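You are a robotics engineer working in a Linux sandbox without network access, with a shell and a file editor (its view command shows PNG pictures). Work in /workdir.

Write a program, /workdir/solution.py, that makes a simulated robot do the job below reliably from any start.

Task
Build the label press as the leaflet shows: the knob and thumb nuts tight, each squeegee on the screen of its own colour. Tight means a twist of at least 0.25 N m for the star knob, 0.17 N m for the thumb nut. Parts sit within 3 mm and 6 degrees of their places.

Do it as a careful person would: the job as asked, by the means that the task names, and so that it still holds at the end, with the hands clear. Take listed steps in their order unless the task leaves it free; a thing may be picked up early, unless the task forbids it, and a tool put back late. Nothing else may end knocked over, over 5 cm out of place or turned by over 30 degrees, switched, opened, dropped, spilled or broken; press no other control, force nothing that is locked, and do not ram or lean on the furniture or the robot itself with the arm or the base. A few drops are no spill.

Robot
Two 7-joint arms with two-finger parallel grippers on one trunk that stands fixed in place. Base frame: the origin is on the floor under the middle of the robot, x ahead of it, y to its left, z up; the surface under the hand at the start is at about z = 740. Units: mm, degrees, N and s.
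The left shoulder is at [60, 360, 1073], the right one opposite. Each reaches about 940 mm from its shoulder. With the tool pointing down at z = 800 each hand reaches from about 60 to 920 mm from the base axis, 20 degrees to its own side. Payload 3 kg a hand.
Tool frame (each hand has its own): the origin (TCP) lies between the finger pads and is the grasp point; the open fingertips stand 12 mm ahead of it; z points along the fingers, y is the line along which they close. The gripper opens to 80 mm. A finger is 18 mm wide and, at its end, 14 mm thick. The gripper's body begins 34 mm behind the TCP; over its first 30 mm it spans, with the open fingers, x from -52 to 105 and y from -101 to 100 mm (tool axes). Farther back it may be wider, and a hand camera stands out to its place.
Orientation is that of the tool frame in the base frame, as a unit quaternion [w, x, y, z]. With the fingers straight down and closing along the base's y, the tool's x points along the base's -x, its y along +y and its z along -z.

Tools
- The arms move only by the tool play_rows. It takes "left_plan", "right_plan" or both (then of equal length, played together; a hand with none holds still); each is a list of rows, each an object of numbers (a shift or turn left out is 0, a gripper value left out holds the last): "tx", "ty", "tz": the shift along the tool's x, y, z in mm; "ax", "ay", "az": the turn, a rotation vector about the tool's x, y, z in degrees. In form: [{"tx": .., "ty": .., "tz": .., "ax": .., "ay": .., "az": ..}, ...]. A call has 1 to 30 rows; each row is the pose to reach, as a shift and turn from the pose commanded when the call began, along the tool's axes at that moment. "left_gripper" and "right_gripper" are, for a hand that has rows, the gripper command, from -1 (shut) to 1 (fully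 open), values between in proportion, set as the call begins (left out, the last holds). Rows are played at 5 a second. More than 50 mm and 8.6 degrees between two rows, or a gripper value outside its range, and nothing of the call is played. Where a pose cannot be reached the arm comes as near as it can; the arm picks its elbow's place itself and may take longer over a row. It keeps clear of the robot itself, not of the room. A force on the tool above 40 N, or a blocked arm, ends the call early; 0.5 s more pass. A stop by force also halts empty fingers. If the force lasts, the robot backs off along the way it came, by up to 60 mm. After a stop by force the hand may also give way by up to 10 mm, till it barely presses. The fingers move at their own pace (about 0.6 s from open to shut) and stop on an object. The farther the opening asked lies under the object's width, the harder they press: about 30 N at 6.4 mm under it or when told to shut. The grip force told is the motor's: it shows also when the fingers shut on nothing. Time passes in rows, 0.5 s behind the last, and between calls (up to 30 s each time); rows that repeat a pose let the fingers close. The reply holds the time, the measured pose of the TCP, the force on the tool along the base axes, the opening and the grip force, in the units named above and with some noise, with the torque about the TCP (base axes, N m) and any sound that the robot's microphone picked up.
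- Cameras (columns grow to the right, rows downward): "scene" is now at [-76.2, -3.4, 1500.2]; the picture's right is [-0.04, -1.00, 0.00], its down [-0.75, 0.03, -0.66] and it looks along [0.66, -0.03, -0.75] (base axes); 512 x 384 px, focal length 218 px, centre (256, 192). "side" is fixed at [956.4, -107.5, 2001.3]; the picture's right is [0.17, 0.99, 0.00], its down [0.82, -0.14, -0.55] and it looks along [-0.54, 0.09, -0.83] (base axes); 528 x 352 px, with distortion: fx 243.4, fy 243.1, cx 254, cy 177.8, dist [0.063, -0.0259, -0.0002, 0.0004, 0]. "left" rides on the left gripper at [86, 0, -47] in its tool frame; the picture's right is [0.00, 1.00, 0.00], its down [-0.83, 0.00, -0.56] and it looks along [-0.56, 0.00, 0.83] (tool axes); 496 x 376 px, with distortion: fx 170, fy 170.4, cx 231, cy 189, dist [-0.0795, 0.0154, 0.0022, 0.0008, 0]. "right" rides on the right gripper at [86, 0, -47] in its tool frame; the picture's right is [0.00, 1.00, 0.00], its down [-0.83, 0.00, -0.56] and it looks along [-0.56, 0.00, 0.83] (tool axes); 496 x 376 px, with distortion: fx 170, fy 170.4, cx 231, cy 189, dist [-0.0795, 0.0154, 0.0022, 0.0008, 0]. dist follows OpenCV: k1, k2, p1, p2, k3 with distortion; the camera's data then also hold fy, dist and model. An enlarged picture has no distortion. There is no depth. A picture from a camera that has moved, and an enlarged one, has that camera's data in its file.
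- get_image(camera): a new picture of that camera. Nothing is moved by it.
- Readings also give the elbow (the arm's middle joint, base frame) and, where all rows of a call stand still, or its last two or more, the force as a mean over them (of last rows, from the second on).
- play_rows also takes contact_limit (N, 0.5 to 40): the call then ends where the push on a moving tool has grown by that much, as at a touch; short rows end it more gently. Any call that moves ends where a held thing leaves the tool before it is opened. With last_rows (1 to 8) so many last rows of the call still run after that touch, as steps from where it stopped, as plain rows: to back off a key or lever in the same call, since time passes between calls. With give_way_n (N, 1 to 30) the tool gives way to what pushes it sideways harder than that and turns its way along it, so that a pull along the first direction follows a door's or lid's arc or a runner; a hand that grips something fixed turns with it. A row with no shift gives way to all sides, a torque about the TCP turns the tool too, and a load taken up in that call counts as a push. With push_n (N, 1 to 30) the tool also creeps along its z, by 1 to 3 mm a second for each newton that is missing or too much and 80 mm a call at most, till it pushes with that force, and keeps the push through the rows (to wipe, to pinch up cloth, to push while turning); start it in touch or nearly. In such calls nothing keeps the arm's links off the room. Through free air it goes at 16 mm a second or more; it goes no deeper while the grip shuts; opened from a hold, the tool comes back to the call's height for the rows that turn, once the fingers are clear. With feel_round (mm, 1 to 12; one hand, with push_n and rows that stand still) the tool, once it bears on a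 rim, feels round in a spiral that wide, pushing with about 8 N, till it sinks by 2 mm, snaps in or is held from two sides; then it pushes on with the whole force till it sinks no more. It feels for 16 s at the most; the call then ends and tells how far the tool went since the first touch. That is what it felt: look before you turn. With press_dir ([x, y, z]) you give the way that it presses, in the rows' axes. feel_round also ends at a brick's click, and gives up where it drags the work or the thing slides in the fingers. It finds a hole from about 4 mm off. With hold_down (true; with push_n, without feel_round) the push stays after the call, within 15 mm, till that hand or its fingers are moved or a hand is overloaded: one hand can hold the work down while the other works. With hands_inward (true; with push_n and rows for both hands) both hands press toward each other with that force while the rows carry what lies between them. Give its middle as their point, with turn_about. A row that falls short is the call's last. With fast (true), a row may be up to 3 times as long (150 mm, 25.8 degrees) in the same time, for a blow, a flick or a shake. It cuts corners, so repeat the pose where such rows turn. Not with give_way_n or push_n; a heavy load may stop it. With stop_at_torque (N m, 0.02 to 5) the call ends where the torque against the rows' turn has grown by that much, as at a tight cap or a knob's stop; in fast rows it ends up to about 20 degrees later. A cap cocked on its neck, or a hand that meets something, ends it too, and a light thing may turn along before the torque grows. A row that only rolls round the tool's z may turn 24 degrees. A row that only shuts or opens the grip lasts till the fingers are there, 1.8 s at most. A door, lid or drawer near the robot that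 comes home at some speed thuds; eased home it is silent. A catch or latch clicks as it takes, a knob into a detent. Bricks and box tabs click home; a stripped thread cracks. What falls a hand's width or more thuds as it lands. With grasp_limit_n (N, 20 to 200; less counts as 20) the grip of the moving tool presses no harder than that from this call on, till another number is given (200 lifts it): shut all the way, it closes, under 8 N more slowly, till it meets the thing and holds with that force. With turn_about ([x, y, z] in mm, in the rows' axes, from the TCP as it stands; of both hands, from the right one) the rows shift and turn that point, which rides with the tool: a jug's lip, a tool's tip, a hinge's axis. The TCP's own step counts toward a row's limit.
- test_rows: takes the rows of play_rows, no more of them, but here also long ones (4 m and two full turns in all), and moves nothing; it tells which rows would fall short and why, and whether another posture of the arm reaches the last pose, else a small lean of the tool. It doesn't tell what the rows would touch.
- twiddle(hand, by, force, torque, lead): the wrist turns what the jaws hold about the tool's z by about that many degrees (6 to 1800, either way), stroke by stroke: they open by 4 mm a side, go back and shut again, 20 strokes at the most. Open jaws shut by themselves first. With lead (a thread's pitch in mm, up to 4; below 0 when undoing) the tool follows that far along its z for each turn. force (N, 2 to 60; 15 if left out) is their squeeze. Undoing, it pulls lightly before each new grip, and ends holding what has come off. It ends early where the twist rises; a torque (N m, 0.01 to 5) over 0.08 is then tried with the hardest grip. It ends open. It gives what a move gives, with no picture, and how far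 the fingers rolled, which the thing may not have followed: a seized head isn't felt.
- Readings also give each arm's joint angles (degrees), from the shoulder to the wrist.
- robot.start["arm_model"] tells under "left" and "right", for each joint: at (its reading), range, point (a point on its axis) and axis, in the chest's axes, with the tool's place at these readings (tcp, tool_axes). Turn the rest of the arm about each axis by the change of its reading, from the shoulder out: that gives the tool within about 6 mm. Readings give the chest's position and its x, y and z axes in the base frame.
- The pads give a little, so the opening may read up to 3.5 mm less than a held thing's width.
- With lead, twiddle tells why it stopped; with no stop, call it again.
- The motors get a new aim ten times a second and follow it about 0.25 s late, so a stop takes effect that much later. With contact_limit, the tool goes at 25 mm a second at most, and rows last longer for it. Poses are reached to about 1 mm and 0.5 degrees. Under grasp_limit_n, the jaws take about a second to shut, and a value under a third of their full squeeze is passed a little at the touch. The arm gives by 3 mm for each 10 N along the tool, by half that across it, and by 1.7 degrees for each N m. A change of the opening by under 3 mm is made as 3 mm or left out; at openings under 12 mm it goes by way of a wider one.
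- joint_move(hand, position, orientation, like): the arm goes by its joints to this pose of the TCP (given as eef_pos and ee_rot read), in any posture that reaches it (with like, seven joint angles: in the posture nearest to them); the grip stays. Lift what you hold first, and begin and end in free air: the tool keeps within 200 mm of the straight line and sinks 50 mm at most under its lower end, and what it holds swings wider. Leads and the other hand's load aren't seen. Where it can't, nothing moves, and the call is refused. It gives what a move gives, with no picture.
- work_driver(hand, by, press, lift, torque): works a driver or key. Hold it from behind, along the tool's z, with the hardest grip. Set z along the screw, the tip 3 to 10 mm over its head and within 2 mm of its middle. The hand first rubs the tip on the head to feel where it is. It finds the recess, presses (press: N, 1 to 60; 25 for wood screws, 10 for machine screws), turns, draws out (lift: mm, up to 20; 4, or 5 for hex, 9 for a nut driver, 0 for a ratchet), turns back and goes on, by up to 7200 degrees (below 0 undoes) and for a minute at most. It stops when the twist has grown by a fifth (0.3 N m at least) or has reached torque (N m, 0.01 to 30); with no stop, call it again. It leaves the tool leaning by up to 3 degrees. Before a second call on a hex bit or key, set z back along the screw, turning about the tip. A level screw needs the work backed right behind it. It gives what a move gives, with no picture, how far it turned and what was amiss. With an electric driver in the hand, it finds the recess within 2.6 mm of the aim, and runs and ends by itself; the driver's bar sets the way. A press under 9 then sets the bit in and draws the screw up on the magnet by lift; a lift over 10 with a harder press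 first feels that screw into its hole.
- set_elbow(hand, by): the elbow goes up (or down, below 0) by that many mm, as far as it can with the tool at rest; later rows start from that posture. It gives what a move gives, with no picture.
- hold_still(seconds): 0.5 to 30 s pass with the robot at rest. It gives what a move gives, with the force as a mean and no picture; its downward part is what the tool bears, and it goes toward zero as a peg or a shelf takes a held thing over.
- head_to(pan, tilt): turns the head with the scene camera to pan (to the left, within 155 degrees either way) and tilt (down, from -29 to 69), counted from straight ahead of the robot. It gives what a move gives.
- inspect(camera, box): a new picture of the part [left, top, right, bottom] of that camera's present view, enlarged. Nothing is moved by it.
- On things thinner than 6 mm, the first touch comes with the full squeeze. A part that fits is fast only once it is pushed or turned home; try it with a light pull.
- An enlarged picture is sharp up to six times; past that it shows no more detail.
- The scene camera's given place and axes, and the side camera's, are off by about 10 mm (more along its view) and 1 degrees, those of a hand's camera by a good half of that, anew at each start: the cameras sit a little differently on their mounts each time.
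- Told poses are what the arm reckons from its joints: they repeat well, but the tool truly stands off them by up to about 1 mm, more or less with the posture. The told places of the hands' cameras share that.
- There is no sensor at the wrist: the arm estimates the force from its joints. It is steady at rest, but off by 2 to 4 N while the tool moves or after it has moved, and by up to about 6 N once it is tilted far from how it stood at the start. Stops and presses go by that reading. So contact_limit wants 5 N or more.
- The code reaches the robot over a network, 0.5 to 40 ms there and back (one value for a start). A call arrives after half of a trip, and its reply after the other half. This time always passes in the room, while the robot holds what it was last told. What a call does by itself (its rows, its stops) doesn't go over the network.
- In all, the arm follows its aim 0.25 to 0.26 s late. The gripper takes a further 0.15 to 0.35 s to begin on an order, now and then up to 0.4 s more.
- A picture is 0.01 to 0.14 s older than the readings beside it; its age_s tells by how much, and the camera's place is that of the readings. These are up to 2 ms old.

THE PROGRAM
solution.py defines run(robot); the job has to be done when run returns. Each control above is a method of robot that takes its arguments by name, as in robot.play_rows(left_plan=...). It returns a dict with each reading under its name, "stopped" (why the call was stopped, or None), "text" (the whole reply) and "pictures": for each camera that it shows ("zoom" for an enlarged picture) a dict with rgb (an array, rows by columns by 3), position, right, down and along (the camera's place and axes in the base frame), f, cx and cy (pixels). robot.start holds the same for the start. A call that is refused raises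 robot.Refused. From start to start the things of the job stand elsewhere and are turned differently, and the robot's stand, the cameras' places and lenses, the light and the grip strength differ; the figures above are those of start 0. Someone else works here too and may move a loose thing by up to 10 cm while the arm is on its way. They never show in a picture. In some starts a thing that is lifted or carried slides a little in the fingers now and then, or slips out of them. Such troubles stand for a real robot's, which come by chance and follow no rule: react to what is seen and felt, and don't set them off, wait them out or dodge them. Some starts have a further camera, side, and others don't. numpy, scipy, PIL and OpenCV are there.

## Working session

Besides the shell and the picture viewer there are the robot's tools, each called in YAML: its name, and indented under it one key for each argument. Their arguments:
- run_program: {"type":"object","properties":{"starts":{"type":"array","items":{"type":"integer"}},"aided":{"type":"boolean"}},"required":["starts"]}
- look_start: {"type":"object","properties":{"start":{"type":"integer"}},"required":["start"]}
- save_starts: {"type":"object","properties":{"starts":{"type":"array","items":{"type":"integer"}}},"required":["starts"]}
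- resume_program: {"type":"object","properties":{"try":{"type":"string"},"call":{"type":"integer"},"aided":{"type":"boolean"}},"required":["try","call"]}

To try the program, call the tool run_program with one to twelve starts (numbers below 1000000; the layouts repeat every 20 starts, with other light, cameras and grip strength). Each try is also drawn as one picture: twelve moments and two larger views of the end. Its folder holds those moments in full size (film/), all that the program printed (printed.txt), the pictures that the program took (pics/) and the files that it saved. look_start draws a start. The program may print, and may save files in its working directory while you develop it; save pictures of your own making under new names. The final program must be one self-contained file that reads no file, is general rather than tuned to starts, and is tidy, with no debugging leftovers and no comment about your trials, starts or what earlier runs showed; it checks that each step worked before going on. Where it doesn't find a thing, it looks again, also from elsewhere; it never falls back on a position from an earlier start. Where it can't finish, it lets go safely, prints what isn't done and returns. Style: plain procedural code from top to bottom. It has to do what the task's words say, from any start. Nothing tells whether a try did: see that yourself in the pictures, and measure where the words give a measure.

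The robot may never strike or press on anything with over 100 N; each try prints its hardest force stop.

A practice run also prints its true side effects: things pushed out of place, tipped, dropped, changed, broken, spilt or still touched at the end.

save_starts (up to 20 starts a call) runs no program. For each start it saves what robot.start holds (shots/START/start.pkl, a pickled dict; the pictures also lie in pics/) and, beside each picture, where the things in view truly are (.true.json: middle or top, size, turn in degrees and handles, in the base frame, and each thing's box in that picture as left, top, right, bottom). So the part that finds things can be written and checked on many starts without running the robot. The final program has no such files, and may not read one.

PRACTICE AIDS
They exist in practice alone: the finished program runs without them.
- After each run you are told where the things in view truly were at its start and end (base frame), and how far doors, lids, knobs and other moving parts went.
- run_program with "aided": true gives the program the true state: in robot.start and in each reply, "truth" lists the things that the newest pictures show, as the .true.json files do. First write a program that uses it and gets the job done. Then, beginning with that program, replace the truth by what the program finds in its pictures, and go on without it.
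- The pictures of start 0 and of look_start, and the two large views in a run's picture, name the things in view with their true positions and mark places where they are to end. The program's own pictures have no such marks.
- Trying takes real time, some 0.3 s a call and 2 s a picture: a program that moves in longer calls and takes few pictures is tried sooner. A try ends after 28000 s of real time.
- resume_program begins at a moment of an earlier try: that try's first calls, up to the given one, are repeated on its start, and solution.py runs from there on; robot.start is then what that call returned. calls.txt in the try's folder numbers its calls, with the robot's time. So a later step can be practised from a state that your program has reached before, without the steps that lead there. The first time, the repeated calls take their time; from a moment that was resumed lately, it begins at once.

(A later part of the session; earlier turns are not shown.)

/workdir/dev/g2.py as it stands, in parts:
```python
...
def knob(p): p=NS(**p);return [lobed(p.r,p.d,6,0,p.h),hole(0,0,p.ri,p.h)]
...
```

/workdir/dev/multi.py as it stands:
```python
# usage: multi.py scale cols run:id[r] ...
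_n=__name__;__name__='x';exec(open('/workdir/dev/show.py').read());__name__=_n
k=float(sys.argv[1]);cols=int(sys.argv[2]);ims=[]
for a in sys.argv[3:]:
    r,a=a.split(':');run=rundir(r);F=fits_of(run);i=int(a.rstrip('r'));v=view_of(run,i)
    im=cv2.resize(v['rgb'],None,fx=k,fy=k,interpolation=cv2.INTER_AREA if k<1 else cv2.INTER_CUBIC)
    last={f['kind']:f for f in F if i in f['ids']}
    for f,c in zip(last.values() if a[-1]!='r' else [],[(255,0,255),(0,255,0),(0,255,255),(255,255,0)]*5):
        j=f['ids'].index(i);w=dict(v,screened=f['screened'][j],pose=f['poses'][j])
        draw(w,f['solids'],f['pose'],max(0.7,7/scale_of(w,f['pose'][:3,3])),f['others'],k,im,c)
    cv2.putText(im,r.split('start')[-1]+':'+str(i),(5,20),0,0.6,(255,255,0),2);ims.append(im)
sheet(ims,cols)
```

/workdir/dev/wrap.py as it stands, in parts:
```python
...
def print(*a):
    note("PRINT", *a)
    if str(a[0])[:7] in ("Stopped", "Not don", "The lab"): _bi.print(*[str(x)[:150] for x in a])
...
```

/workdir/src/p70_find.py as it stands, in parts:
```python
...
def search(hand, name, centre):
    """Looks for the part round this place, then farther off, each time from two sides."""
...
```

```bash
cd /workdir; echo "--20"; awk '/== state black nut/,/== state blue nut/' runs/019_start20/log.txt | cut -c1-210 | head -40; echo "--25"; awk '/== state black nut/,/no room/' runs/019_start25/log.txt | cut -c1-250 | head -30
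```

```text
--20
[625|1414] == state black nut
[629|1419]    fit nut [104] sup 0.78 d <0.37 0.66 -0.10 | 0.00 -0.00 0.00> at [ 478.84 -293.89  748.99] 0.00 tilt 0
[633|1422]    fit nut [105] sup 0.83 d <-0.62 -0.38 -0.16 | -0.00 0.00 0.00> at [ 478.22 -294.27  748.83] 0.00 tilt 0
[633|1422]    fit nut [104, 105] sup 0.83 d <0.63 0.39 -0.75 | -0.00 0.00 0.00> at [ 478.84 -293.88  748.09] 0.00 tilt 0
[640|1430]    fit nut [106] sup 0.93 d <-0.28 -0.37 -0.29 | 0.00 0.01 0.12> at [ 479.27 -294.06  748.38] -0.10 tilt 0
[645|1437]    fit hub [107] sup 0.88 d <0.03 -0.16 -0.32 | -0.00 -0.00 -0.55> at [582.91  -7.74 792.59] -82.90 tilt 0
[649|1440]    fit hub [107, 108] sup 0.85 d <-0.12 0.15 -0.19 | 0.00 -0.01 0.06> at [583.04  -7.6  792.4 ] -82.90 tilt 0
[653|1444] OFFSET black nut [0.21 2.24 0.  ] 0
[656|1449]   stopped play_rows stopped in row 13 (right hand): the force on the tool changed by as much as was asked; the [519.5 -12.9 835.3]
[657|1450] engaged? black nut 10.66 [ 0.1 -1.4  1. ]
[658|1450]    fit nut [109] sup 0.90 d <-2.15 0.27 0.35 | -0.52 -1.03 0.00> at [519.54 -13.36 821.26] -82.90 tilt 1
[658|1450] height black nut 10.85 sup 0.90 <-2.15 0.27 10.85 | -0.52 -1.03 0.00>
[659|1456] FEEL ['stopped in row 2 (right hand): it sank and bears again, or is held from two sides; the commanded pose is now the measured one'] stopped in row 2 (right hand): it sank and bears again, or is he
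[660|1456] engaged? black nut 5.76 [ 0.3 -2.5  2.2]
[661|1486] twiddle 360 15 0.24 ['fingers rolled: 360.0', 'strokes: 4'] [ 0.06  0.23 19.18] 7 37.40 0.02
[664|1540] twiddle 720 15 0.24 ['fingers rolled: 720.0', 'strokes: 6'] [ 0.46  0.33 17.48] 6 37.40 0.09
[667|1593] twiddle 720 15 0.24 ['stops so far: 1, the hardest at 40 N', 'stopped: the force on the tool passed its limit at 40 N (the readings are from after the stop); the commanded pose is now the measured on
[667|1593] PRINT black nut: turning the black nut, the force on the tool passed its limit at 40 N (the readings are from after the stop); the commanded pose is now the measured one
[673|1601]    fit nut [110] sup 0.76 d <-0.49 0.40 -2.10 | 1.21 0.32 0.00> at [519.88 -14.99 811.81] -82.90 tilt 1
[673|1601] height black nut 1.40 sup 0.76 <-0.49 0.40 1.40 | 1.21 0.32 0.00>
[677|1608]    fit nut [111] sup 0.81 d <0.10 0.53 0.22 | -0.00 0.00 -0.00> at [520.07 -15.56 810.64] -82.90 tilt 0
[681|1611]    fit nut [112] sup 0.80 d <-0.31 0.75 0.08 | -0.00 0.00 -0.00> at [520.78 -15.16 810.72] -82.90 tilt 0
[681|1611]    fit nut [111, 112] sup 0.84 d <0.24 -0.81 0.75 | -0.00 0.00 -0.00> at [520.01 -15.49 811.47] -82.90 tilt 0
[688|1618]    fit nut [113] sup 0.89 d <-0.22 0.04 -0.14 | -0.00 0.02 0.05> at [520.22 -15.42 811.61] -82.90 tilt 0
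[689|1647] twiddle 360 15 0.24 ['stops so far: 1, the hardest at 40 N', 'fingers rolled: 360.0', 'strokes: 4'] [ 0.26  0.23 18.38] 7 37.70 -0.10
[692|1665] twiddle 720 15 0.24 ['stops so far: 1, the hardest at 40 N', 'fingers rolled: 71.0', 'strokes: 3', 'stopped: the twist at the wrist rose to the torque asked for'] [ 0.26  0.63 18.98] -99 37.40 -0.10
[695|1687] twiddle 90 60 0.34 ['stops so far: 1, the hardest at 40 N', 'fingers rolled: 2.0', 'strokes: 2', 'stopped: the twist at the wrist rose to the torque asked for'] [ 0.26  0.13 18.18] -47 36.30 0.15
[700|1692]    fit nut [114] sup 0.82 d <-0.81 -0.03 -2.08 | 1.68 0.71 -0.00> at [519.41 -14.73 811.84] -82.90 tilt 2
[700|1692] height black nut 1.42 sup 0.82 <-0.81 -0.03 1.42 | 1.68 0.71 -0.00>
[700|1692] == state blue nut
--25
[642|1488] == state black nut
[646|1494]    fit nut [115] sup 0.75 d <-0.29 0.34 -0.01 | 0.00 -0.00 0.00> at [ 484.93 -376.09  748.58] 0.00 tilt 0
[650|1497]    fit nut [116] sup 0.89 d <-0.12 -0.09 -0.23 | -0.00 0.00 0.00> at [ 484.81 -376.18  748.35] 0.00 tilt 0
[650|1497]    fit nut [115, 116] sup 0.83 d <0.15 0.11 -0.17 | 0.00 0.00 0.00> at [ 484.96 -376.07  748.18] 0.00 tilt 0
[659|1507]    fit nut [117] sup 0.90 d <-0.19 -0.62 -0.39 | 0.00 -0.01 0.07> at [ 485.44 -376.51  748.57] -0.10 tilt 0
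[664|1514]    fit hub [118] sup 0.71 d <-0.55 0.38 -0.03 | -0.00 0.00 -0.14> at [585.58  -8.26 792.48] -83.40 tilt 0
[668|1517]    fit hub [118, 119] sup 0.78 d <-0.32 0.00 -0.28 | -0.00 -0.02 -0.01> at [585.55  -7.94 792.2 ] -83.50 tilt 0
[671|1523]   stopped play_rows stopped in row 13 (right hand): the force on the tool changed by as much as was asked; the [522.3 -15.  830.3]
[672|1524] engaged? black nut 6.14 [1.4 0.  2. ]
[673|1579] twiddle 360 15 0.24 ['stops so far: 2, the hardest at 40 N', 'stopped: the force on the tool passed its limit at 40 N (the readings are from after the stop); the commanded pose is now the measured one', 'fingers rolled: 290.0', 'strokes: 3
[673|1579] PRINT black nut: turning the black nut, the force on the tool passed its limit at 40 N (the readings are from after the stop); the commanded pose is now the measured one
[679|1586]    fit nut [120] sup 0.41 d <-0.37 0.00 1.15 | 0.61 -2.56 0.00> at [521.93 -14.85 821.87] -83.50 tilt 3
[679|1586] height black nut inf sup 0.41 <-0.37 0.00 11.65 | 0.61 -2.56 0.00>
[683|1590]    fit nut [122] sup 0.38 d <0.07 -0.46 0.58 | 1.07 -0.14 -0.00> at [521.53 -15.34 821.3 ] -83.50 tilt 1
[683|1590] height black nut inf sup 0.38 <0.07 -0.46 11.08 | 1.07 -0.14 -0.00>
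[687|1595]    fit nut [124] sup 0.39 d <-0.14 0.64 1.22 | -1.15 -0.97 0.00> at [522.59 -15.   821.95] -83.50 tilt 2
[687|1595] height black nut inf sup 0.39 <-0.14 0.64 11.72 | -1.15 -0.97 0.00>
[693|1601]    fit nut [125, 126] sup 0.55 d <0.58 1.20 0.04 | 0.00 -0.00 -0.00> at [608.05 -47.02 801.04] -0.00 tilt 0
[693|1601]    fit nut [125, 126] sup 0.55 d <-1.52 -0.97 -0.04 | 0.00 -0.00 0.00> at [647.95  28.81 800.96] 0.00 tilt 0
[693|1601] locate black nut True <608.05 -47.02 801.04 | 0.00 -0.00 -0.00>
[693|1601] PRINT black nut: there is no room to grip the black nut
```

```bash
cd /workdir; ls runs/019_start25 runs/019_start25/film runs/019_start25/pics | head -50; sed -n 670,676p runs/019_start25/calls.txt | cut -c1-300; grep -h "twiddle" runs/019_start*/log.txt | awk '{split($1,a,"|"); t=a[2]+0; print $3, t-p; p=t}' | awk '$1==720' | awk '{print int($2/10)*10}' | sort -n | uniq -c; grep -c swing runs/019_start*/log.txt
```

```text
runs/019_start25:
calls.txt
film
film.png
fits.pkl
log.txt
pics
printed.txt
solution.py
state_148.pkl
state_181.pkl
state_214.pkl
state_247.pkl
state_280.pkl
state_316.pkl
state_349.pkl
state_398.pkl
state_432.pkl
state_466.pkl
state_500.pkl
state_541.pkl
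state_589.pkl
state_642.pkl
v

runs/019_start25/film:
00_0s.png
01_39s.png
02_100s.png
03_159s.png
04_237s.png
05_328s.png
06_505s.png
07_754s.png
08_979s.png
09_1196s.png
10_1468s.png
11_1738s.png

runs/019_start25/pics:
000_left.json
000_left.png
000_right.json
000_right.png
000_scene.json
000_scene.png
000_side.json
000_side.png
005_zoom.json
005_zoom.png
670 1519.4 s hold_still
671 1522.6 s play_rows
672 1523.6 s hold_still
673 1578.6 s twiddle
674 1581.1 s hold_still
675 1582.6 s play_rows
676 1584.1 s play_rows
      2 10
      1 20
      6 30
     14 40
    111 50
     10 60
      8 70
      5 80
runs/019_start20/log.txt:3
runs/019_start22/log.txt:2
runs/019_start24/log.txt:3
runs/019_start25/log.txt:3
runs/019_start27/log.txt:4
runs/019_start28/log.txt:3
runs/019_start30/log.txt:4
runs/019_start32/log.txt:2
runs/019_start33/log.txt:2
runs/019_start34/log.txt:1
runs/019_start36/log.txt:2
runs/019_start37/log.txt:3
```

```bash
cd /workdir/dev; python3 multi.py 0.8 3 019_start25:119 019_start25:120 019_start25:122 019_start25:125r 019_start25:126r 019_start20:110
```

```text
(no output)
```

View /workdir/dev/m.png

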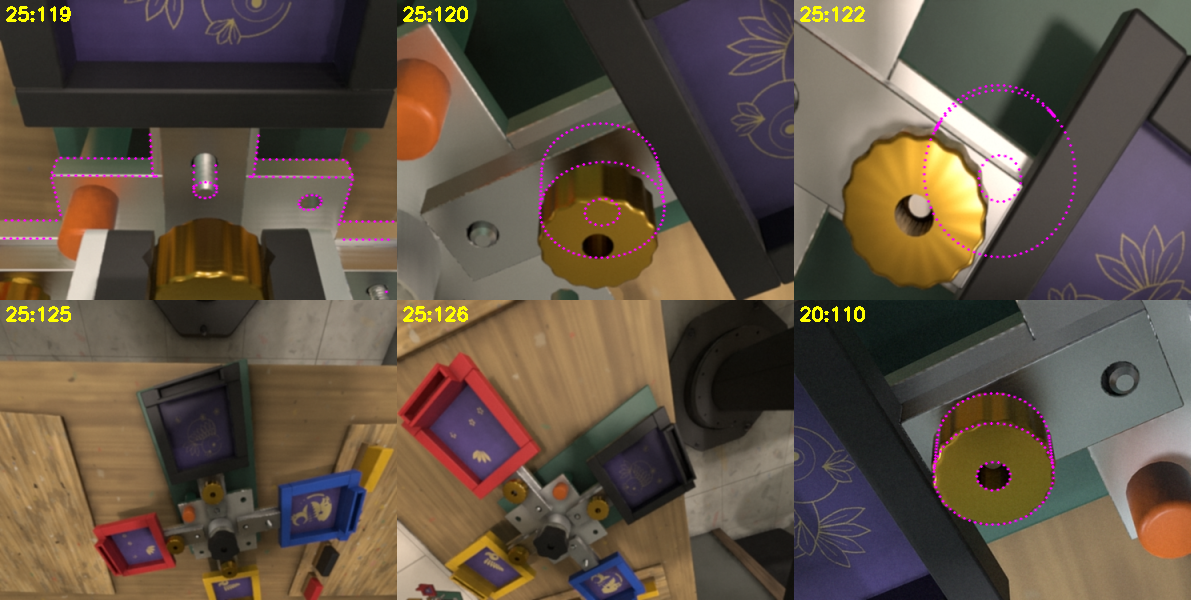

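```bash
cd /workdir; ls runs/019_start25/pics | tail -4; cat runs/019_start25/pics/$(ls runs/019_start25/pics | grep json | tail -1) | head -c 700; echo; grep -h "twiddle" runs/019_start25/log.txt | tail -1 | cut -c200-400;  grep -h "twiddle 720.*limit" runs/019_start20/log.txt | cut -c200-400; python3 - <<'E'
from PIL import Image
a=[Image.open(f'/workdir/runs/019_start25/film/{n}') for n in ('08_979s.png','09_1196s.png','10_1468s.png')]
print(a[0].size)
w,h=a[0].size
M=Image.new('RGB',(w*3,h))
for i,x in enumerate(a): M.paste(x,(i*w,0))
M.thumbnail((1500,1500));M.save('/workdir/dev/m.png')
E
```

```text
840_zoom.json
840_zoom.png
843_zoom.json
843_zoom.png
{"position": [581.5, -115.3, 1029.4], "right": [-0.9376, 0.3477, 0.0009], "down": [0.2881, 0.7753, 0.5621], "along": [0.1947, 0.5272, -0.8271], "f": 243.5, "cx": 254.5, "cy": 305.0, "age_s": 0.088}
measured one', 'fingers rolled: 290.0', 'strokes: 3'] [-7.57 -3.28 21.58] 76 57.70 0.01
measured one', 'fingers rolled: 650.0', 'strokes: 5'] [-0.64 -0.57 17.88] -110 79.90 0.06
(640, 400)
```

View /workdir/dev/m.png

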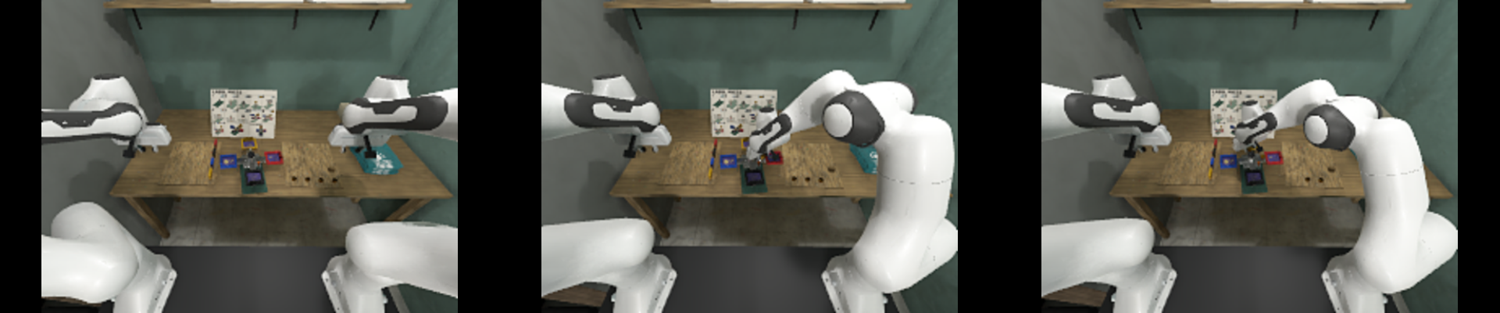

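```bash
cd /workdir
for s in 22 32 37; do echo "--$s"; awk '/== state knob/,/locate|== state red/' runs/019_start$s/log.txt | cut -c1-190 | sed 's/stopped in row/row/; s/the commanded pose is now[a-z ]*//' | grep -v "fit knob" | head -14; done; echo "--base"; for s in 25 32 36; do grep -E "SLIDE|PRINT base|locate base|true.*base" runs/019_start$s/log.txt | cut -c1-140 | grep -v "true" | head -12; echo; done
```

```text
--22
[303|453] == state knob
[307|458]    true 59 star knob [ 541. -322.  759.] -95.00 tilt 0 in tool [ 60.48   0.27 151.46] 
[311|462]    true 60 star knob [ 541. -322.  759.] -95.00 tilt 0 in tool [-0.06 -0.7  31.9 ] 
[318|470]    true 61 star knob [ 541. -322.  759.] -95.00 tilt 0 in tool [ 0.74 -0.67  3.7 ] 
[320|473]   stopped play_rows row 4 (right hand): the held thing left the tool; [ 541.1 -321.5  865.8]
[320|473] PRINT knob: the right hand was row 4 (right hand): the held thing left the tool; 
[327|481]    true 62 star knob [ 546. -263.  759.] 84.00 tilt 180 in tool [  1.02  59.1  225.  ] 
[330|485]    true 63 star knob [ 546. -263.  759.] 84.00 tilt 180 in tool [-50.75  17.72 224.34] 
[330|485] locate knob True <546.63 -260.82 740.02 | 0.00 0.00 -2.50>
--32
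[306|445] == state knob
[310|451]    true 59 star knob [ 529. -384.  759.] -90.00 tilt 0 in tool [ 66.71   3.13 152.53] 
[314|454]    true 60 star knob [ 529. -384.  759.] -90.00 tilt 0 in tool [ 1.   1.2 32.8] 
[321|462]    true 61 star knob [ 529. -384.  759.] -90.00 tilt 0 in tool [0.1 0.5 6.5] 
[324|467]   stopped play_rows row 6 (right hand): the held thing left the tool; [ 555.6 -210.3  909.6]
[324|467]   SOUND ['heard: thud']
[324|467] PRINT knob: the right hand was row 6 (right hand): the held thing left the tool; 
[330|475]    true 62 star knob [ 547. -264.  759.] -92.00 tilt 0 in tool [ 20.76 -50.64 220.55] 
[333|479]    true 63 star knob [ 547. -264.  759.] -92.00 tilt 0 in tool [ 65.63  -7.37 220.01] 
[333|479] locate knob True <547.78 -264.20 749.02 | -0.00 -0.00 -1.20>
--37
[298|452] == state knob
[302|458]    true 61 star knob [ 552. -391.  759.] -83.00 tilt 0 in tool [ 60.02  -2.35 149.48] 
[306|461]    true 62 star knob [ 552. -391.  759.] -83.00 tilt 0 in tool [-0.2  -0.33 32.  ] 
[313|470]    true 63 star knob [ 552. -390.  759.] -83.00 tilt 0 in tool [-0.08  0.7   4.2 ] 
[314|471]   stopped play_rows row 4 (right hand): the held thing left the tool; [ 552.2 -391.2  793.7]
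[314|471] PRINT knob: the right hand was row 4 (right hand): the held thing left the tool; 
[321|480]    true 64 star knob [ 552. -390.  759.] -84.00 tilt 0 in tool [  7.45  -1.19 224.39] 
[324|484]    true 65 star knob [ 552. -390.  759.] -84.00 tilt 0 in tool [  6.57  -2.21 225.28] 
[324|484] locate knob True <550.96 -391.08 752.96 | -0.00 -0.00 3.95>
--base
[46|105] locate base True <586.32 -15.05 739.97 | -0.00 0.00 -69.25>
[46|105] SLIDE [  0. -74.  28.] [-56.11  24.65]
[71|150] locate base True <538.48 -12.69 740.00 | 0.00 0.00 -79.64>
[71|150] SLIDE [ 0. 50. 78.] [ -2.66 -11.3 ]
[96|187] locate base True <537.26 -18.15 739.97 | 0.00 0.00 -80.87>
[96|187] SLIDE [  0. -74.  28.] [-3.19 13.28]
[112|214] PRINT base: the right hand was stopped in row 3 (right hand): the force on the tool passed its limit at 40 N (the readings are fro
[121|227] locate base True <536.75 -17.45 739.98 | 0.00 0.00 -81.25>
[121|227] SLIDE [  0. -74.  28.] [-2.6  12.09]
[148|270] locate base True <535.42 -14.40 740.04 | 0.00 0.00 -83.20>

[45|103] locate base True <652.75 -12.38 740.35 | 0.00 -0.00 -91.35>
[45|103] SLIDE [  0. -74.  28.] [-117.77   -4.37]
[62|135] PRINT base: the right hand was stopped in row 3 (right hand): the force on the tool passed its limit at 40 N (the readings are from
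[71|147] locate base True <542.18 -17.57 740.55 | 0.00 -0.00 -90.54>

[45|104] locate base True <652.57 -44.79 739.97 | -0.00 -0.00 -67.19>
[45|104] SLIDE [  0. -74.  28.] [-123.2   52.4]
[61|135] PRINT base: the right hand was stopped in row 20 (right hand): the held thing left the tool; the commanded pose is now the measured
[70|148] locate base True <579.72 -41.06 739.93 | -0.00 -0.00 -76.41>
[70|148] SLIDE [  0. -74.  28.] [-46.65  37.38]
[95|190] locate base True <538.21 -29.56 739.97 | 0.00 -0.00 -84.34>
[95|190] SLIDE [  0. -74.  28.] [-3.42 15.78]
[124|235] locate base True <536.23 -25.44 740.00 | -0.00 0.00 -86.56>
```

```bash
cd /workdir; f(){ cut -c1-175 | sed 's/stopped in row/row/; s/the commanded pose is now[a-z ]*//; s/the force on the tool changed by as much as was asked/touch/; s/ | [-0-9. ]*>/>/'; }; echo --27; awk '/== state pin/,/== state collar/' runs/019_start27/log.txt | f | head -34; echo --20;  awk '/== state blue squeegee/,0' runs/019_start20/log.txt | f | grep -v true | (head -14; echo ...; tail -8)
```

```text
--27
[260|414] == state pin
[264|420]    true 56 lock pin [ 568. -425.  774.] -88.00 tilt 0 in tool [ 56.6   -4.42 135.11] 
[264|420]    fit pin [56] sup 0.99 d <-0.35 -0.46 0.01> at [ 567.35 -424.1   750.95] 0.00 tilt 0
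[268|423]    true 57 lock pin [ 568. -425.  774.] -88.00 tilt 0 in tool [-0.03 -1.92 45.1 ] 
[268|423]    fit pin [57] sup 0.79 d <-0.34 0.05 -0.28> at [ 567.01 -424.05  750.67] 0.00 tilt 0
[268|423]    fit pin [56, 57] sup 0.90 d <0.38 0.16 -0.45> at [ 567.39 -423.89  750.23] 0.00 tilt 0
[275|432]    true 58 lock pin [ 568. -425.  774.] -88.00 tilt 0 in tool [-0.32 -1.48 19.1 ] 
[275|432]    fit pin [58] sup 0.67 d <0.05 0.23 -0.17> at [ 567.24 -423.72  750.39] -0.00 tilt 0
[280|439]    true 59 lock pin [576.   7. 893.] -52.00 tilt 0 in tool [-0.22 -1.03 18.5 ] held
[280|439]    fit hub [59] sup 0.87 d <-0.35 -0.12 -0.31> at [584.57  -7.28 792.24] -87.80 tilt 0
[284|443]    true 60 lock pin [551. -45. 838.] -56.00 tilt 0 in tool [-0.17 -0.94 19.  ] held
[284|443]    fit hub [59, 60] sup 0.87 d <-0.01 0.02 -0.02> at [584.59  -7.27 792.22] -87.80 tilt 0
[287|449]   stopped play_rows row 18 (right hand): touch; the [549.8 -44.8 833.3]
[288|450] engaged? pin 18.34 [ 0.1 -1.7  3.4]
[289|450]    true 61 lock pin [551. -45. 814.] -56.00 tilt 0 in tool [-0.26 -1.11 19.3 ] held
[289|450]    fit pin [61] sup 0.47 d <-0.03 -0.12 0.34> at [549.87 -44.6  783.09] -87.80 tilt 0
[289|450] height pin inf sup 0.47 <-0.03 -0.12 10.84>
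[290|456] FEEL ['row 2 (right hand): it sank and bears again, or is held from two sides; '] stopped in row 2 (right hand):
[291|457] engaged? pin -1.16 [ 0.3 -1.3  3.4]
[296|462]    true 62 lock pin [554. -46. 796.] -56.00 tilt 0 in tool [  0.02  -0.74 113.83] 
[296|462]    fit pin [62] sup 0.39 d <-0.25 -0.16 -0.15> at [549.82 -44.38 775.61] -87.80 tilt 2
[296|462] height pin inf sup 0.39 <-0.25 -0.16 3.35>
[299|466]    true 63 lock pin [554. -46. 796.] -56.00 tilt 0 in tool [ 59.31  -5.51 114.42] 
[300|466]    true 64 lock pin [554. -46. 796.] -56.00 tilt 0 in tool [ 59.31  -5.51 114.42] 
[300|466]    fit pin [64] sup 0.61 d <-0.07 0.08 -0.05> at [550.07 -44.55 782.71] -87.80 tilt 2
[300|466] height pin 10.45 sup 0.61 <-0.07 0.08 10.45>
[304|471]    true 65 lock pin [554. -46. 796.] -56.00 tilt 0 in tool [ 60.34  -7.32 114.17] 
[304|471]    fit pin [65] sup 0.61 d <2.03 -0.55 0.03> at [549.6  -46.6  782.74] -87.80 tilt 0
[308|474]    true 66 lock pin [554. -46. 796.] -56.00 tilt 0 in tool [-2.7  -3.56 55.09] 
[308|474]    fit pin [66] sup 0.41 d <0.49 -0.11 -0.02> at [549.51 -47.09 782.71] -87.80 tilt 0
[314|481]    true 67 lock pin [554. -46. 796.] -56.00 tilt 0 in tool [ -3.5  -1.7 190.9] 
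[317|485]    true 68 lock pin [554. -46. 796.] -56.00 tilt 0 in tool [ -1.03  -6.22 190.  ] 
[317|485] locate pin False <549.60 -46.60 782.74>
[320|489]    true 69 lock pin [554. -46. 796.] -56.00 tilt 0 in tool [-134.43   -2.85  189.39] 
--20
[880|2110] == state blue squeegee
[885|2119]    fit squeegee [143] sup 1.00 d <0.25 -0.58 -0.11> at [594.07 196.91 750.01] 5.90 tilt 0
[889|2122]    fit squeegee [144] sup 1.00 d <0.15 0.04 0.00> at [594.21 196.96 750.01] 6.00 tilt 0
[889|2122]    fit squeegee [143, 144] sup 1.00 d <-0.07 -0.04 0.04> at [594.14 196.91 750.06] 5.90 tilt 0
[896|2130]    fit squeegee [145] sup 0.00 d <-0.00 -0.00 0.00> at [594.14 196.91 750.06] 5.90 tilt 0
[905|2143]    fit squeegee [146, 147] sup 0.98 d <0.88 0.08 -0.00> at [595.   197.13 750.  ] 6.00 tilt 0
[905|2143] locate blue squeegee True <595.00 197.13 750.00>
[910|2152]    fit squeegee [148] sup 1.00 d <-1.30 -0.02 -0.06> at [593.7  196.97 749.93] 5.80 tilt 0
[914|2156]    fit squeegee [149] sup 1.00 d <0.60 0.38 0.02> at [594.26 197.41 749.96] 5.90 tilt 0
[914|2156]    fit squeegee [148, 149] sup 0.88 d <-0.44 -0.40 0.32> at [593.86 196.97 750.27] 5.90 tilt 0
[923|2166]    fit squeegee [150] sup 0.00 d <-0.00 0.00 -0.00> at [593.86 196.97 750.27] 5.90 tilt 0
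[932|2179]    fit squeegee [151, 152] sup 0.97 d <1.66 -0.20 0.01> at [594.03 197.03 750.01] 5.90 tilt 0
[932|2179] locate blue squeegee True <594.03 197.03 750.01>
[937|2187]    fit squeegee [153] sup 1.00 d <-1.25 0.34 -0.11> at [592.75 197.24 749.9 ] 5.80 tilt 0
...
```

```bash
cd /workdir; f(){ cut -c1-175 | sed 's/stopped in row/row/; s/the commanded pose is now[a-z ]*//; s/the force on the tool changed by as much as was asked/touch/; s/ | [-0-9. ]*>/>/'; }; for s in 28 34; do echo --$s; awk '/== state red nut/,/base was not/' runs/019_start$s/log.txt | f | grep -v "fit nut" | head -26; done
```

```text
--28
[559|1000] == state red nut
[579|1026]    fit hub [105] sup 0.88 d <0.59 1.01 0.22> at [586.5  -19.82 792.32] -101.10 tilt 0
[583|1030]    fit hub [105, 106] sup 0.85 d <0.15 -0.29 0.57> at [586.19 -19.92 792.9 ] -101.20 tilt 0
[587|1034] OFFSET red nut [1.52 0.99 0.  ] 0
[590|1039]   stopped play_rows row 13 (right hand): touch; the [575.4 -81.7 835.8]
[591|1040] engaged? red nut 10.60 [-0.2 -0.2 -0.3]
[592|1040] height red nut 10.88 sup 0.88 <1.14 0.65 10.88>
[593|1046] FEEL ['row 2 (right hand): it sank and bears again, or is held from two sides; '] stopped in row 2 (right hand)
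[594|1047] engaged? red nut 6.00 [-0.8 -0.5 -0.5]
[595|1066] twiddle 360 15 0.24 ['fingers rolled: 360.0', 'strokes: 3'] [-0.39 -0.19 19.44] -101 38.10 -0.03
[598|1153] twiddle 720 15 0.24 ['fingers rolled: 550.0', 'strokes: 4', 'stopped: the grip shut on nothing'] [-0.69 -1.09 31.64] 70 0.00 0.04
[598|1153] PRINT red nut: turning the red nut, the grip shut on nothing
[604|1161] height red nut inf sup 0.40 <-0.04 -0.09 3.73>
[608|1164] height red nut inf sup 0.40 <-0.20 0.40 6.86>
[612|1170] height red nut inf sup 0.46 <-0.52 0.58 11.12>
[618|1176] locate red nut True <488.30 -225.16 752.98>
[635|1202] locate red nut True <487.82 -227.95 752.96>
[646|1215]   stopped play_rows row 8 (right hand): touch; the  [ 487.6 -228.2  769.4]
[656|1227] locate red nut True <487.75 -227.97 752.95>
[673|1246] locate red nut True <487.67 -227.96 752.95>
[684|1260]   stopped play_rows row 9 (right hand): touch; the  [ 487.7 -229.3  769. ]
[694|1271] locate red nut True <487.65 -227.65 752.96>
[694|1271] PRINT red nut: the red nut could not be gripped
[703|1285] locate red nut True <487.68 -227.83 752.96>
[714|1299]   stopped play_rows row 8 (right hand): touch; the  [ 488.3 -228.3  768.7]
[724|1310] locate red nut True <489.65 -297.06 752.95>
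--34
[566|1060] == state red nut
[588|1086]    fit hub [107] sup 0.89 d <-0.00 -0.14 0.13> at [582.48  -5.95 792.16] -71.70 tilt 0
[592|1089]    fit hub [107, 108] sup 0.89 d <-0.01 0.19 -0.07> at [582.66  -5.88 792.09] -71.50 tilt 0
[594|1091] OFFSET red nut [2.02 1.03 0.  ] 0
[599|1098]   stopped play_rows row 12 (right hand): touch; the [604.9 -64.7 835. ]
[600|1099] engaged? red nut 10.79 [-0.9  2.  -1. ]
[601|1099] height red nut 11.42 sup 0.80 <1.94 0.69 11.42>
[602|1102] FEEL ['row 2 (right hand): it sank and bears again, or is held from two sides; '] stopped in row 2 (right hand)
[603|1103] engaged? red nut 5.59 [ 0.   1.4 -1. ]
[604|1122] twiddle 360 15 0.24 ['fingers rolled: 360.0', 'strokes: 3'] [ 0.38 -0.5  18.65] -71 38.10 0.19
[609|1176] twiddle 720 15 0.24 ['fingers rolled: 720.0', 'strokes: 5'] [-0.12 -0.4  17.75] -72 37.60 0.14
[612|1262] twiddle 720 15 0.24 ['fingers rolled: 570.0', 'strokes: 4', 'stopped: the grip shut on nothing'] [-1.22 -2.2  19.45] 80 0.20 0.11
[612|1262] PRINT red nut: turning the red nut, the grip shut on nothing
[618|1270] height red nut inf sup 0.32 <-0.21 0.08 0.67>
[622|1273] height red nut inf sup 0.42 <-0.26 0.07 9.93>
[626|1278] height red nut inf sup 0.43 <0.06 0.07 9.78>
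[632|1284] locate red nut True <478.37 -204.12 752.99>
[649|1306] locate red nut True <477.22 -207.86 752.94>
[666|1325] locate red nut True <476.96 -208.14 752.95>
[683|1344] locate red nut True <477.29 -207.79 752.95>
[700|1364] locate red nut True <480.04 -345.66 752.94>
[700|1364] PRINT red nut: the red nut could not be gripped
[709|1377] locate red nut True <477.37 -210.14 752.97>
[726|1396] locate red nut True <477.13 -207.98 752.95>
[743|1416] locate red nut True <476.84 -208.02 752.95>
[763|1440]    fit hub [146] sup 0.29 d <1.08 -0.10 0.04> at [582.9   -6.94 792.12] -71.10 tilt 0
```

```bash
cd /workdir; python3 - <<'E'
import re,glob,collections,numpy as np
R=collections.defaultdict(list);E=collections.defaultdict(list)
for f in sorted(glob.glob('runs/019_start*/log.txt')):
    L=open(f).read().splitlines();s=f.split('start')[1][:2]
    for i,l in enumerate(L):
        m=re.search(r'\] height (.*?) (\S+) sup (\S+) <(.*?) \|',l)
        if m and (L[i+1].find('== state')>0 or 'swing' in L[i+1] or 'built' in L[i+1]):
            R[m[1].split()[-1]].append((float(m[3]),float(m[2]),s))
        m=re.search(r'engaged\? (.*?) (\S+) \[',l)
        if m: E[m[1].split()[-1]].append(float(m[2]))
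for k,v in R.items():
    v.sort();h=[x[1] for x in v];print(k,len(v),'lowest sup',v[:4],'h range',min(h),max(h))
for k,v in E.items(): print(k,np.round(sorted(v),1).tolist())
E
tail -6 runs/019_start20/log.txt | cut -c1-160; awk '/== state platen/,/== state pin/' runs/019_start27/log.txt | grep -E "fit base|true.*(platen|hub)|height|engaged" | cut -c1-150 | sed 's/d <[^>]*>//'
```

```text
platen 12 lowest sup [(1.0, -0.23, '30'), (1.0, -0.18, '34'), (1.0, -0.06, '27'), (1.0, -0.0, '36')] h range -0.23 0.36
spacer 12 lowest sup [(0.94, 0.08, '37'), (0.94, 0.26, '34'), (0.95, -0.36, '25'), (0.95, 0.11, '20')] h range -0.36 0.87
ring 12 lowest sup [(0.94, -0.38, '25'), (0.95, -0.54, '37'), (0.95, -0.04, '30'), (0.96, -0.67, '20')] h range -0.67 0.06
hub 12 lowest sup [(0.58, 0.05, '27'), (0.79, -0.18, '25'), (0.8, -0.46, '33'), (0.84, -0.64, '30')] h range -1.2 0.05
pin 12 lowest sup [(0.65, -0.41, '27'), (0.81, 0.11, '33'), (0.83, -1.52, '30'), (0.86, -0.9, '34')] h range -1.52 0.11
collar 12 lowest sup [(0.97, -0.57, '30'), (0.97, -0.56, '33'), (0.97, 0.33, '24'), (0.98, -0.57, '20')] h range -0.57 0.42
knob 11 lowest sup [(0.88, -0.4, '30'), (0.88, 0.13, '24'), (0.91, -0.07, '25'), (0.91, 0.6, '37')] h range -0.92 1.16
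screen 44 lowest sup [(0.55, -0.15, '28'), (0.56, -1.72, '32'), (0.56, -1.42, '28'), (0.56, -0.75, '33')] h range -1.76 1.09
nut 34 lowest sup [(0.73, 0.11, '33'), (0.76, 0.51, '30'), (0.76, 0.82, '24'), (0.77, 0.29, '25')] h range -1.0 2.27
squeegee 29 lowest sup [(0.66, 1.32, '20'), (0.72, 0.28, '32'), (0.85, -1.01, '27'), (0.91, -0.62, '20')] h range -1.03 1.4
platen [-0.4, -0.3, -0.2, -0.2, -0.1, -0.1, -0.1, 0.0, 0.0, 0.2, 0.3, 0.7, 19.6, 19.7, 20.3, 20.8, 21.0, 21.1]
spacer [28.8, 29.0, 29.8, 32.8, 33.0, 33.1, 33.1, 33.3, 33.4, 33.4, 33.7, 34.1, 44.4, 75.6, 76.1]
ring [15.5, 16.7, 19.5, 19.5, 19.9, 20.1, 20.2, 20.4, 20.6, 20.7, 20.8, 21.0, 46.4, 49.8]
hub [-0.8, -0.6, -0.6, -0.4, -0.4, -0.4, -0.2, -0.2, -0.1, 0.0, 0.1, 5.9, 15.5, 35.2, 35.8, 36.1]
pin [-1.2, -1.1, -0.8, -0.8, -0.7, -0.5, -0.4, -0.3, -0.3, -0.3, 0.7, 4.2, 17.6, 18.3, 18.4, 25.4, 26.8]
collar [-0.4, -0.1, -0.1, -0.1, -0.0, 0.1, 0.2, 0.2, 0.3, 0.4, 0.5, 1.0, 5.3, 6.3, 6.4, 6.4]
knob [7.0, 7.0, 7.5, 7.7, 7.8, 8.0, 8.1, 8.2, 8.4, 8.5, 9.0, 14.8, 15.0, 15.7, 17.0]
screen [-1.1, -1.0, -0.9, -0.8, -0.7, -0.6, -0.6, -0.6, -0.5, -0.4, -0.4, -0.4, -0.4, -0.3, -0.2, -0.2, -0.1, -0.1, -0.1, -0.1, -0.1, -0.0, 0.0, 0.0, 0.0, 0.0, 0.1, 0.2, 0.2, 0.2, 0.3, 0.3, 0.3, 0.3, 0.4, 0.4, 0.4, 0.5, 0.6, 0.8, 1.4, 2.6, 2.7, 2.8, 11.2, 11.2, 11.3, 11.4, 11.4, 11.5, 11.5, 11.8, 12.0, 13.0, 19.8, 20.1, 20.7, 20.9, 20.9, 21.0]
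nut [5.4, 5.4, 5.6, 5.6, 5.7, 5.7, 5.7, 5.7, 5.8, 5.8, 5.8, 5.8, 5.8, 5.9, 5.9, 5.9, 5.9, 5.9, 6.0, 6.0, 6.0, 6.0, 6.0, 6.1, 6.1, 6.1, 6.1, 6.2, 6.2, 6.2, 6.2, 6.2, 6.2, 6.2, 6.4, 6.5, 6.6, 10.2, 10.2, 10.6, 10.6, 10.7, 10.8, 10.8, 10.8, 10.8, 10.9, 10.9, 11.0, 11.0, 11.2, 11.4]
squeegee [-0.2, -0.0, 0.0, 0.0, 0.1, 0.3, 0.3, 0.3, 0.3, 0.4, 0.4, 0.4, 0.5, 0.5, 0.6, 0.7, 0.7, 0.8, 0.8, 0.8, 0.8, 0.9, 1.0, 1.4, 1.7, 4.3, 5.5, 10.0, 10.3, 10.3, 10.4, 10.5, 10.7, 10.8, 10.9, 11.0, 11.0, 11.0, 11.0, 11.2, 11.9, 12.6, 12.7, 13.3]
[986|2247] PRINT blue squeegee: the blue squeegee could not be gripped
[991|2254]    true 163 blue label squeegee [592. 197. 769.] 6.00 tilt 0 in tool [ 10.64   5.98 236.07] 
[991|2254]    fit squeegee [163] sup 0.66 d <-0.20 -0.26 1.32 | 0.75 -1.32 1.40> at [562.77 153.53 816.62] -171.20 tilt 2
[991|2254] height blue squeegee 1.32 sup 0.66 <-0.20 -0.26 1.32 | 0.75 -1.32 1.40>
[993|2257] PRINT The label press is built.
[993|2257] end; cpu 96.95 pics 163
[126|246]    true 30 label platen [ 737. -408.  771.] -88.00 tilt 0 in tool [ 56.78  -4.11 139.32] 
[130|251]    true 31 label platen [ 737. -408.  771.] -88.00 tilt 0 in tool [-0.61 -0.6  42.6 ] 
[139|261]    true 32 label platen [ 737. -408.  771.] -88.00 tilt 0 in tool [-0.63 -0.83 17.1 ] 
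[144|268]    true 33 label platen [519. -11. 894.] -84.00 tilt 1 in tool [-1.49 -0.21 17.2 ] held
[144|268]    fit base [33] sup 0.92  at [535.32 -12.65 739.83] -83.70 tilt 0
[148|271]    true 34 label platen [462. -21. 812.] -84.00 tilt 0 in tool [-1.23 -0.34 17.  ] held
[148|271]    fit base [33, 34] sup 0.91  at [535.33 -12.97 739.66] -83.70 tilt 0
[152|280] engaged? platen 0.05 [ 1.6 -3.8  5.5]
[157|285]    true 35 label platen [463. -21. 775.] -84.00 tilt 0 in tool [ -1.64   0.82 134.7 ] 
[157|285] height platen -0.06 sup 1.00 <-0.13 0.34 -0.06 | -0.25 0.02 0.07>
[177|311]    fit base [39] sup 0.88  at [535.15 -12.98 739.67] -83.70 tilt 0
[181|314]    fit base [39, 40] sup 0.81  at [535.12 -12.98 739.86] -83.70 tilt 0
[185|323] engaged? spacer 33.45 [-0.6 -0.1  1.5]
[190|329] height spacer -0.25 sup 0.96 <-0.06 -0.66 -0.25 | 0.04 0.01 0.00>
[210|351]    fit base [45] sup 0.93  at [535.13 -12.73 739.8 ] -83.70 tilt 0
[214|354]    fit base [45, 46] sup 0.90  at [535.1  -12.81 739.42] -83.60 tilt 0
[218|363] engaged? ring 19.49 [ 0.2 -1.5  3.1]
[223|368] height ring -0.25 sup 0.96 <0.27 0.02 -0.25 | 0.17 0.25 -0.00>
[227|373]    true 48 cross hub [ 685. -265.  764.] -88.00 tilt 0 in tool [ 56.24  -2.67 146.96] 
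[231|377]    true 49 cross hub [ 685. -265.  764.] -88.00 tilt 0 in tool [-0.19  0.09 36.7 ] 
[238|385]    true 50 cross hub [ 684. -266.  764.] -88.00 tilt 0 in tool [ 1.57 -1.05 12.11] 
[243|392]    true 51 cross hub [623.  42. 892.] -85.00 tilt 0 in tool [ 1.   -1.39 18.59] held
[243|392]    fit base [51] sup 0.89  at [534.99 -13.08 739.57] -83.80 tilt 0
[247|395]    true 52 cross hub [585.  -8. 870.] -85.00 tilt 0 in tool [ 0.63 -1.35 18.21] held
[247|395]    fit base [51, 52] sup 0.87  at [534.98 -13.1  739.9 ] -83.70 tilt 0
[251|404] engaged? hub 5.92 [ 1.1 -1.  -1.1]
[256|409]    true 53 cross hub [586.  -8. 808.] -88.00 tilt 0 in tool [  0.29  -1.45 101.  ] 
[256|409] height hub inf sup 0.45 <-0.32 -0.24 -0.62 | -0.37 -0.25 -1.96>
[259|414]    true 54 cross hub [586.  -8. 808.] -88.00 tilt 0 in tool [ 57.89  -3.52 102.42] 
[260|414]    true 55 cross hub [586.  -8. 808.] -88.00 tilt 0 in tool [ 57.89  -3.52 102.42] 
[260|414] height hub 0.05 sup 0.58 <0.33 -0.44 0.05 | -0.37 -0.08 -3.25>
```

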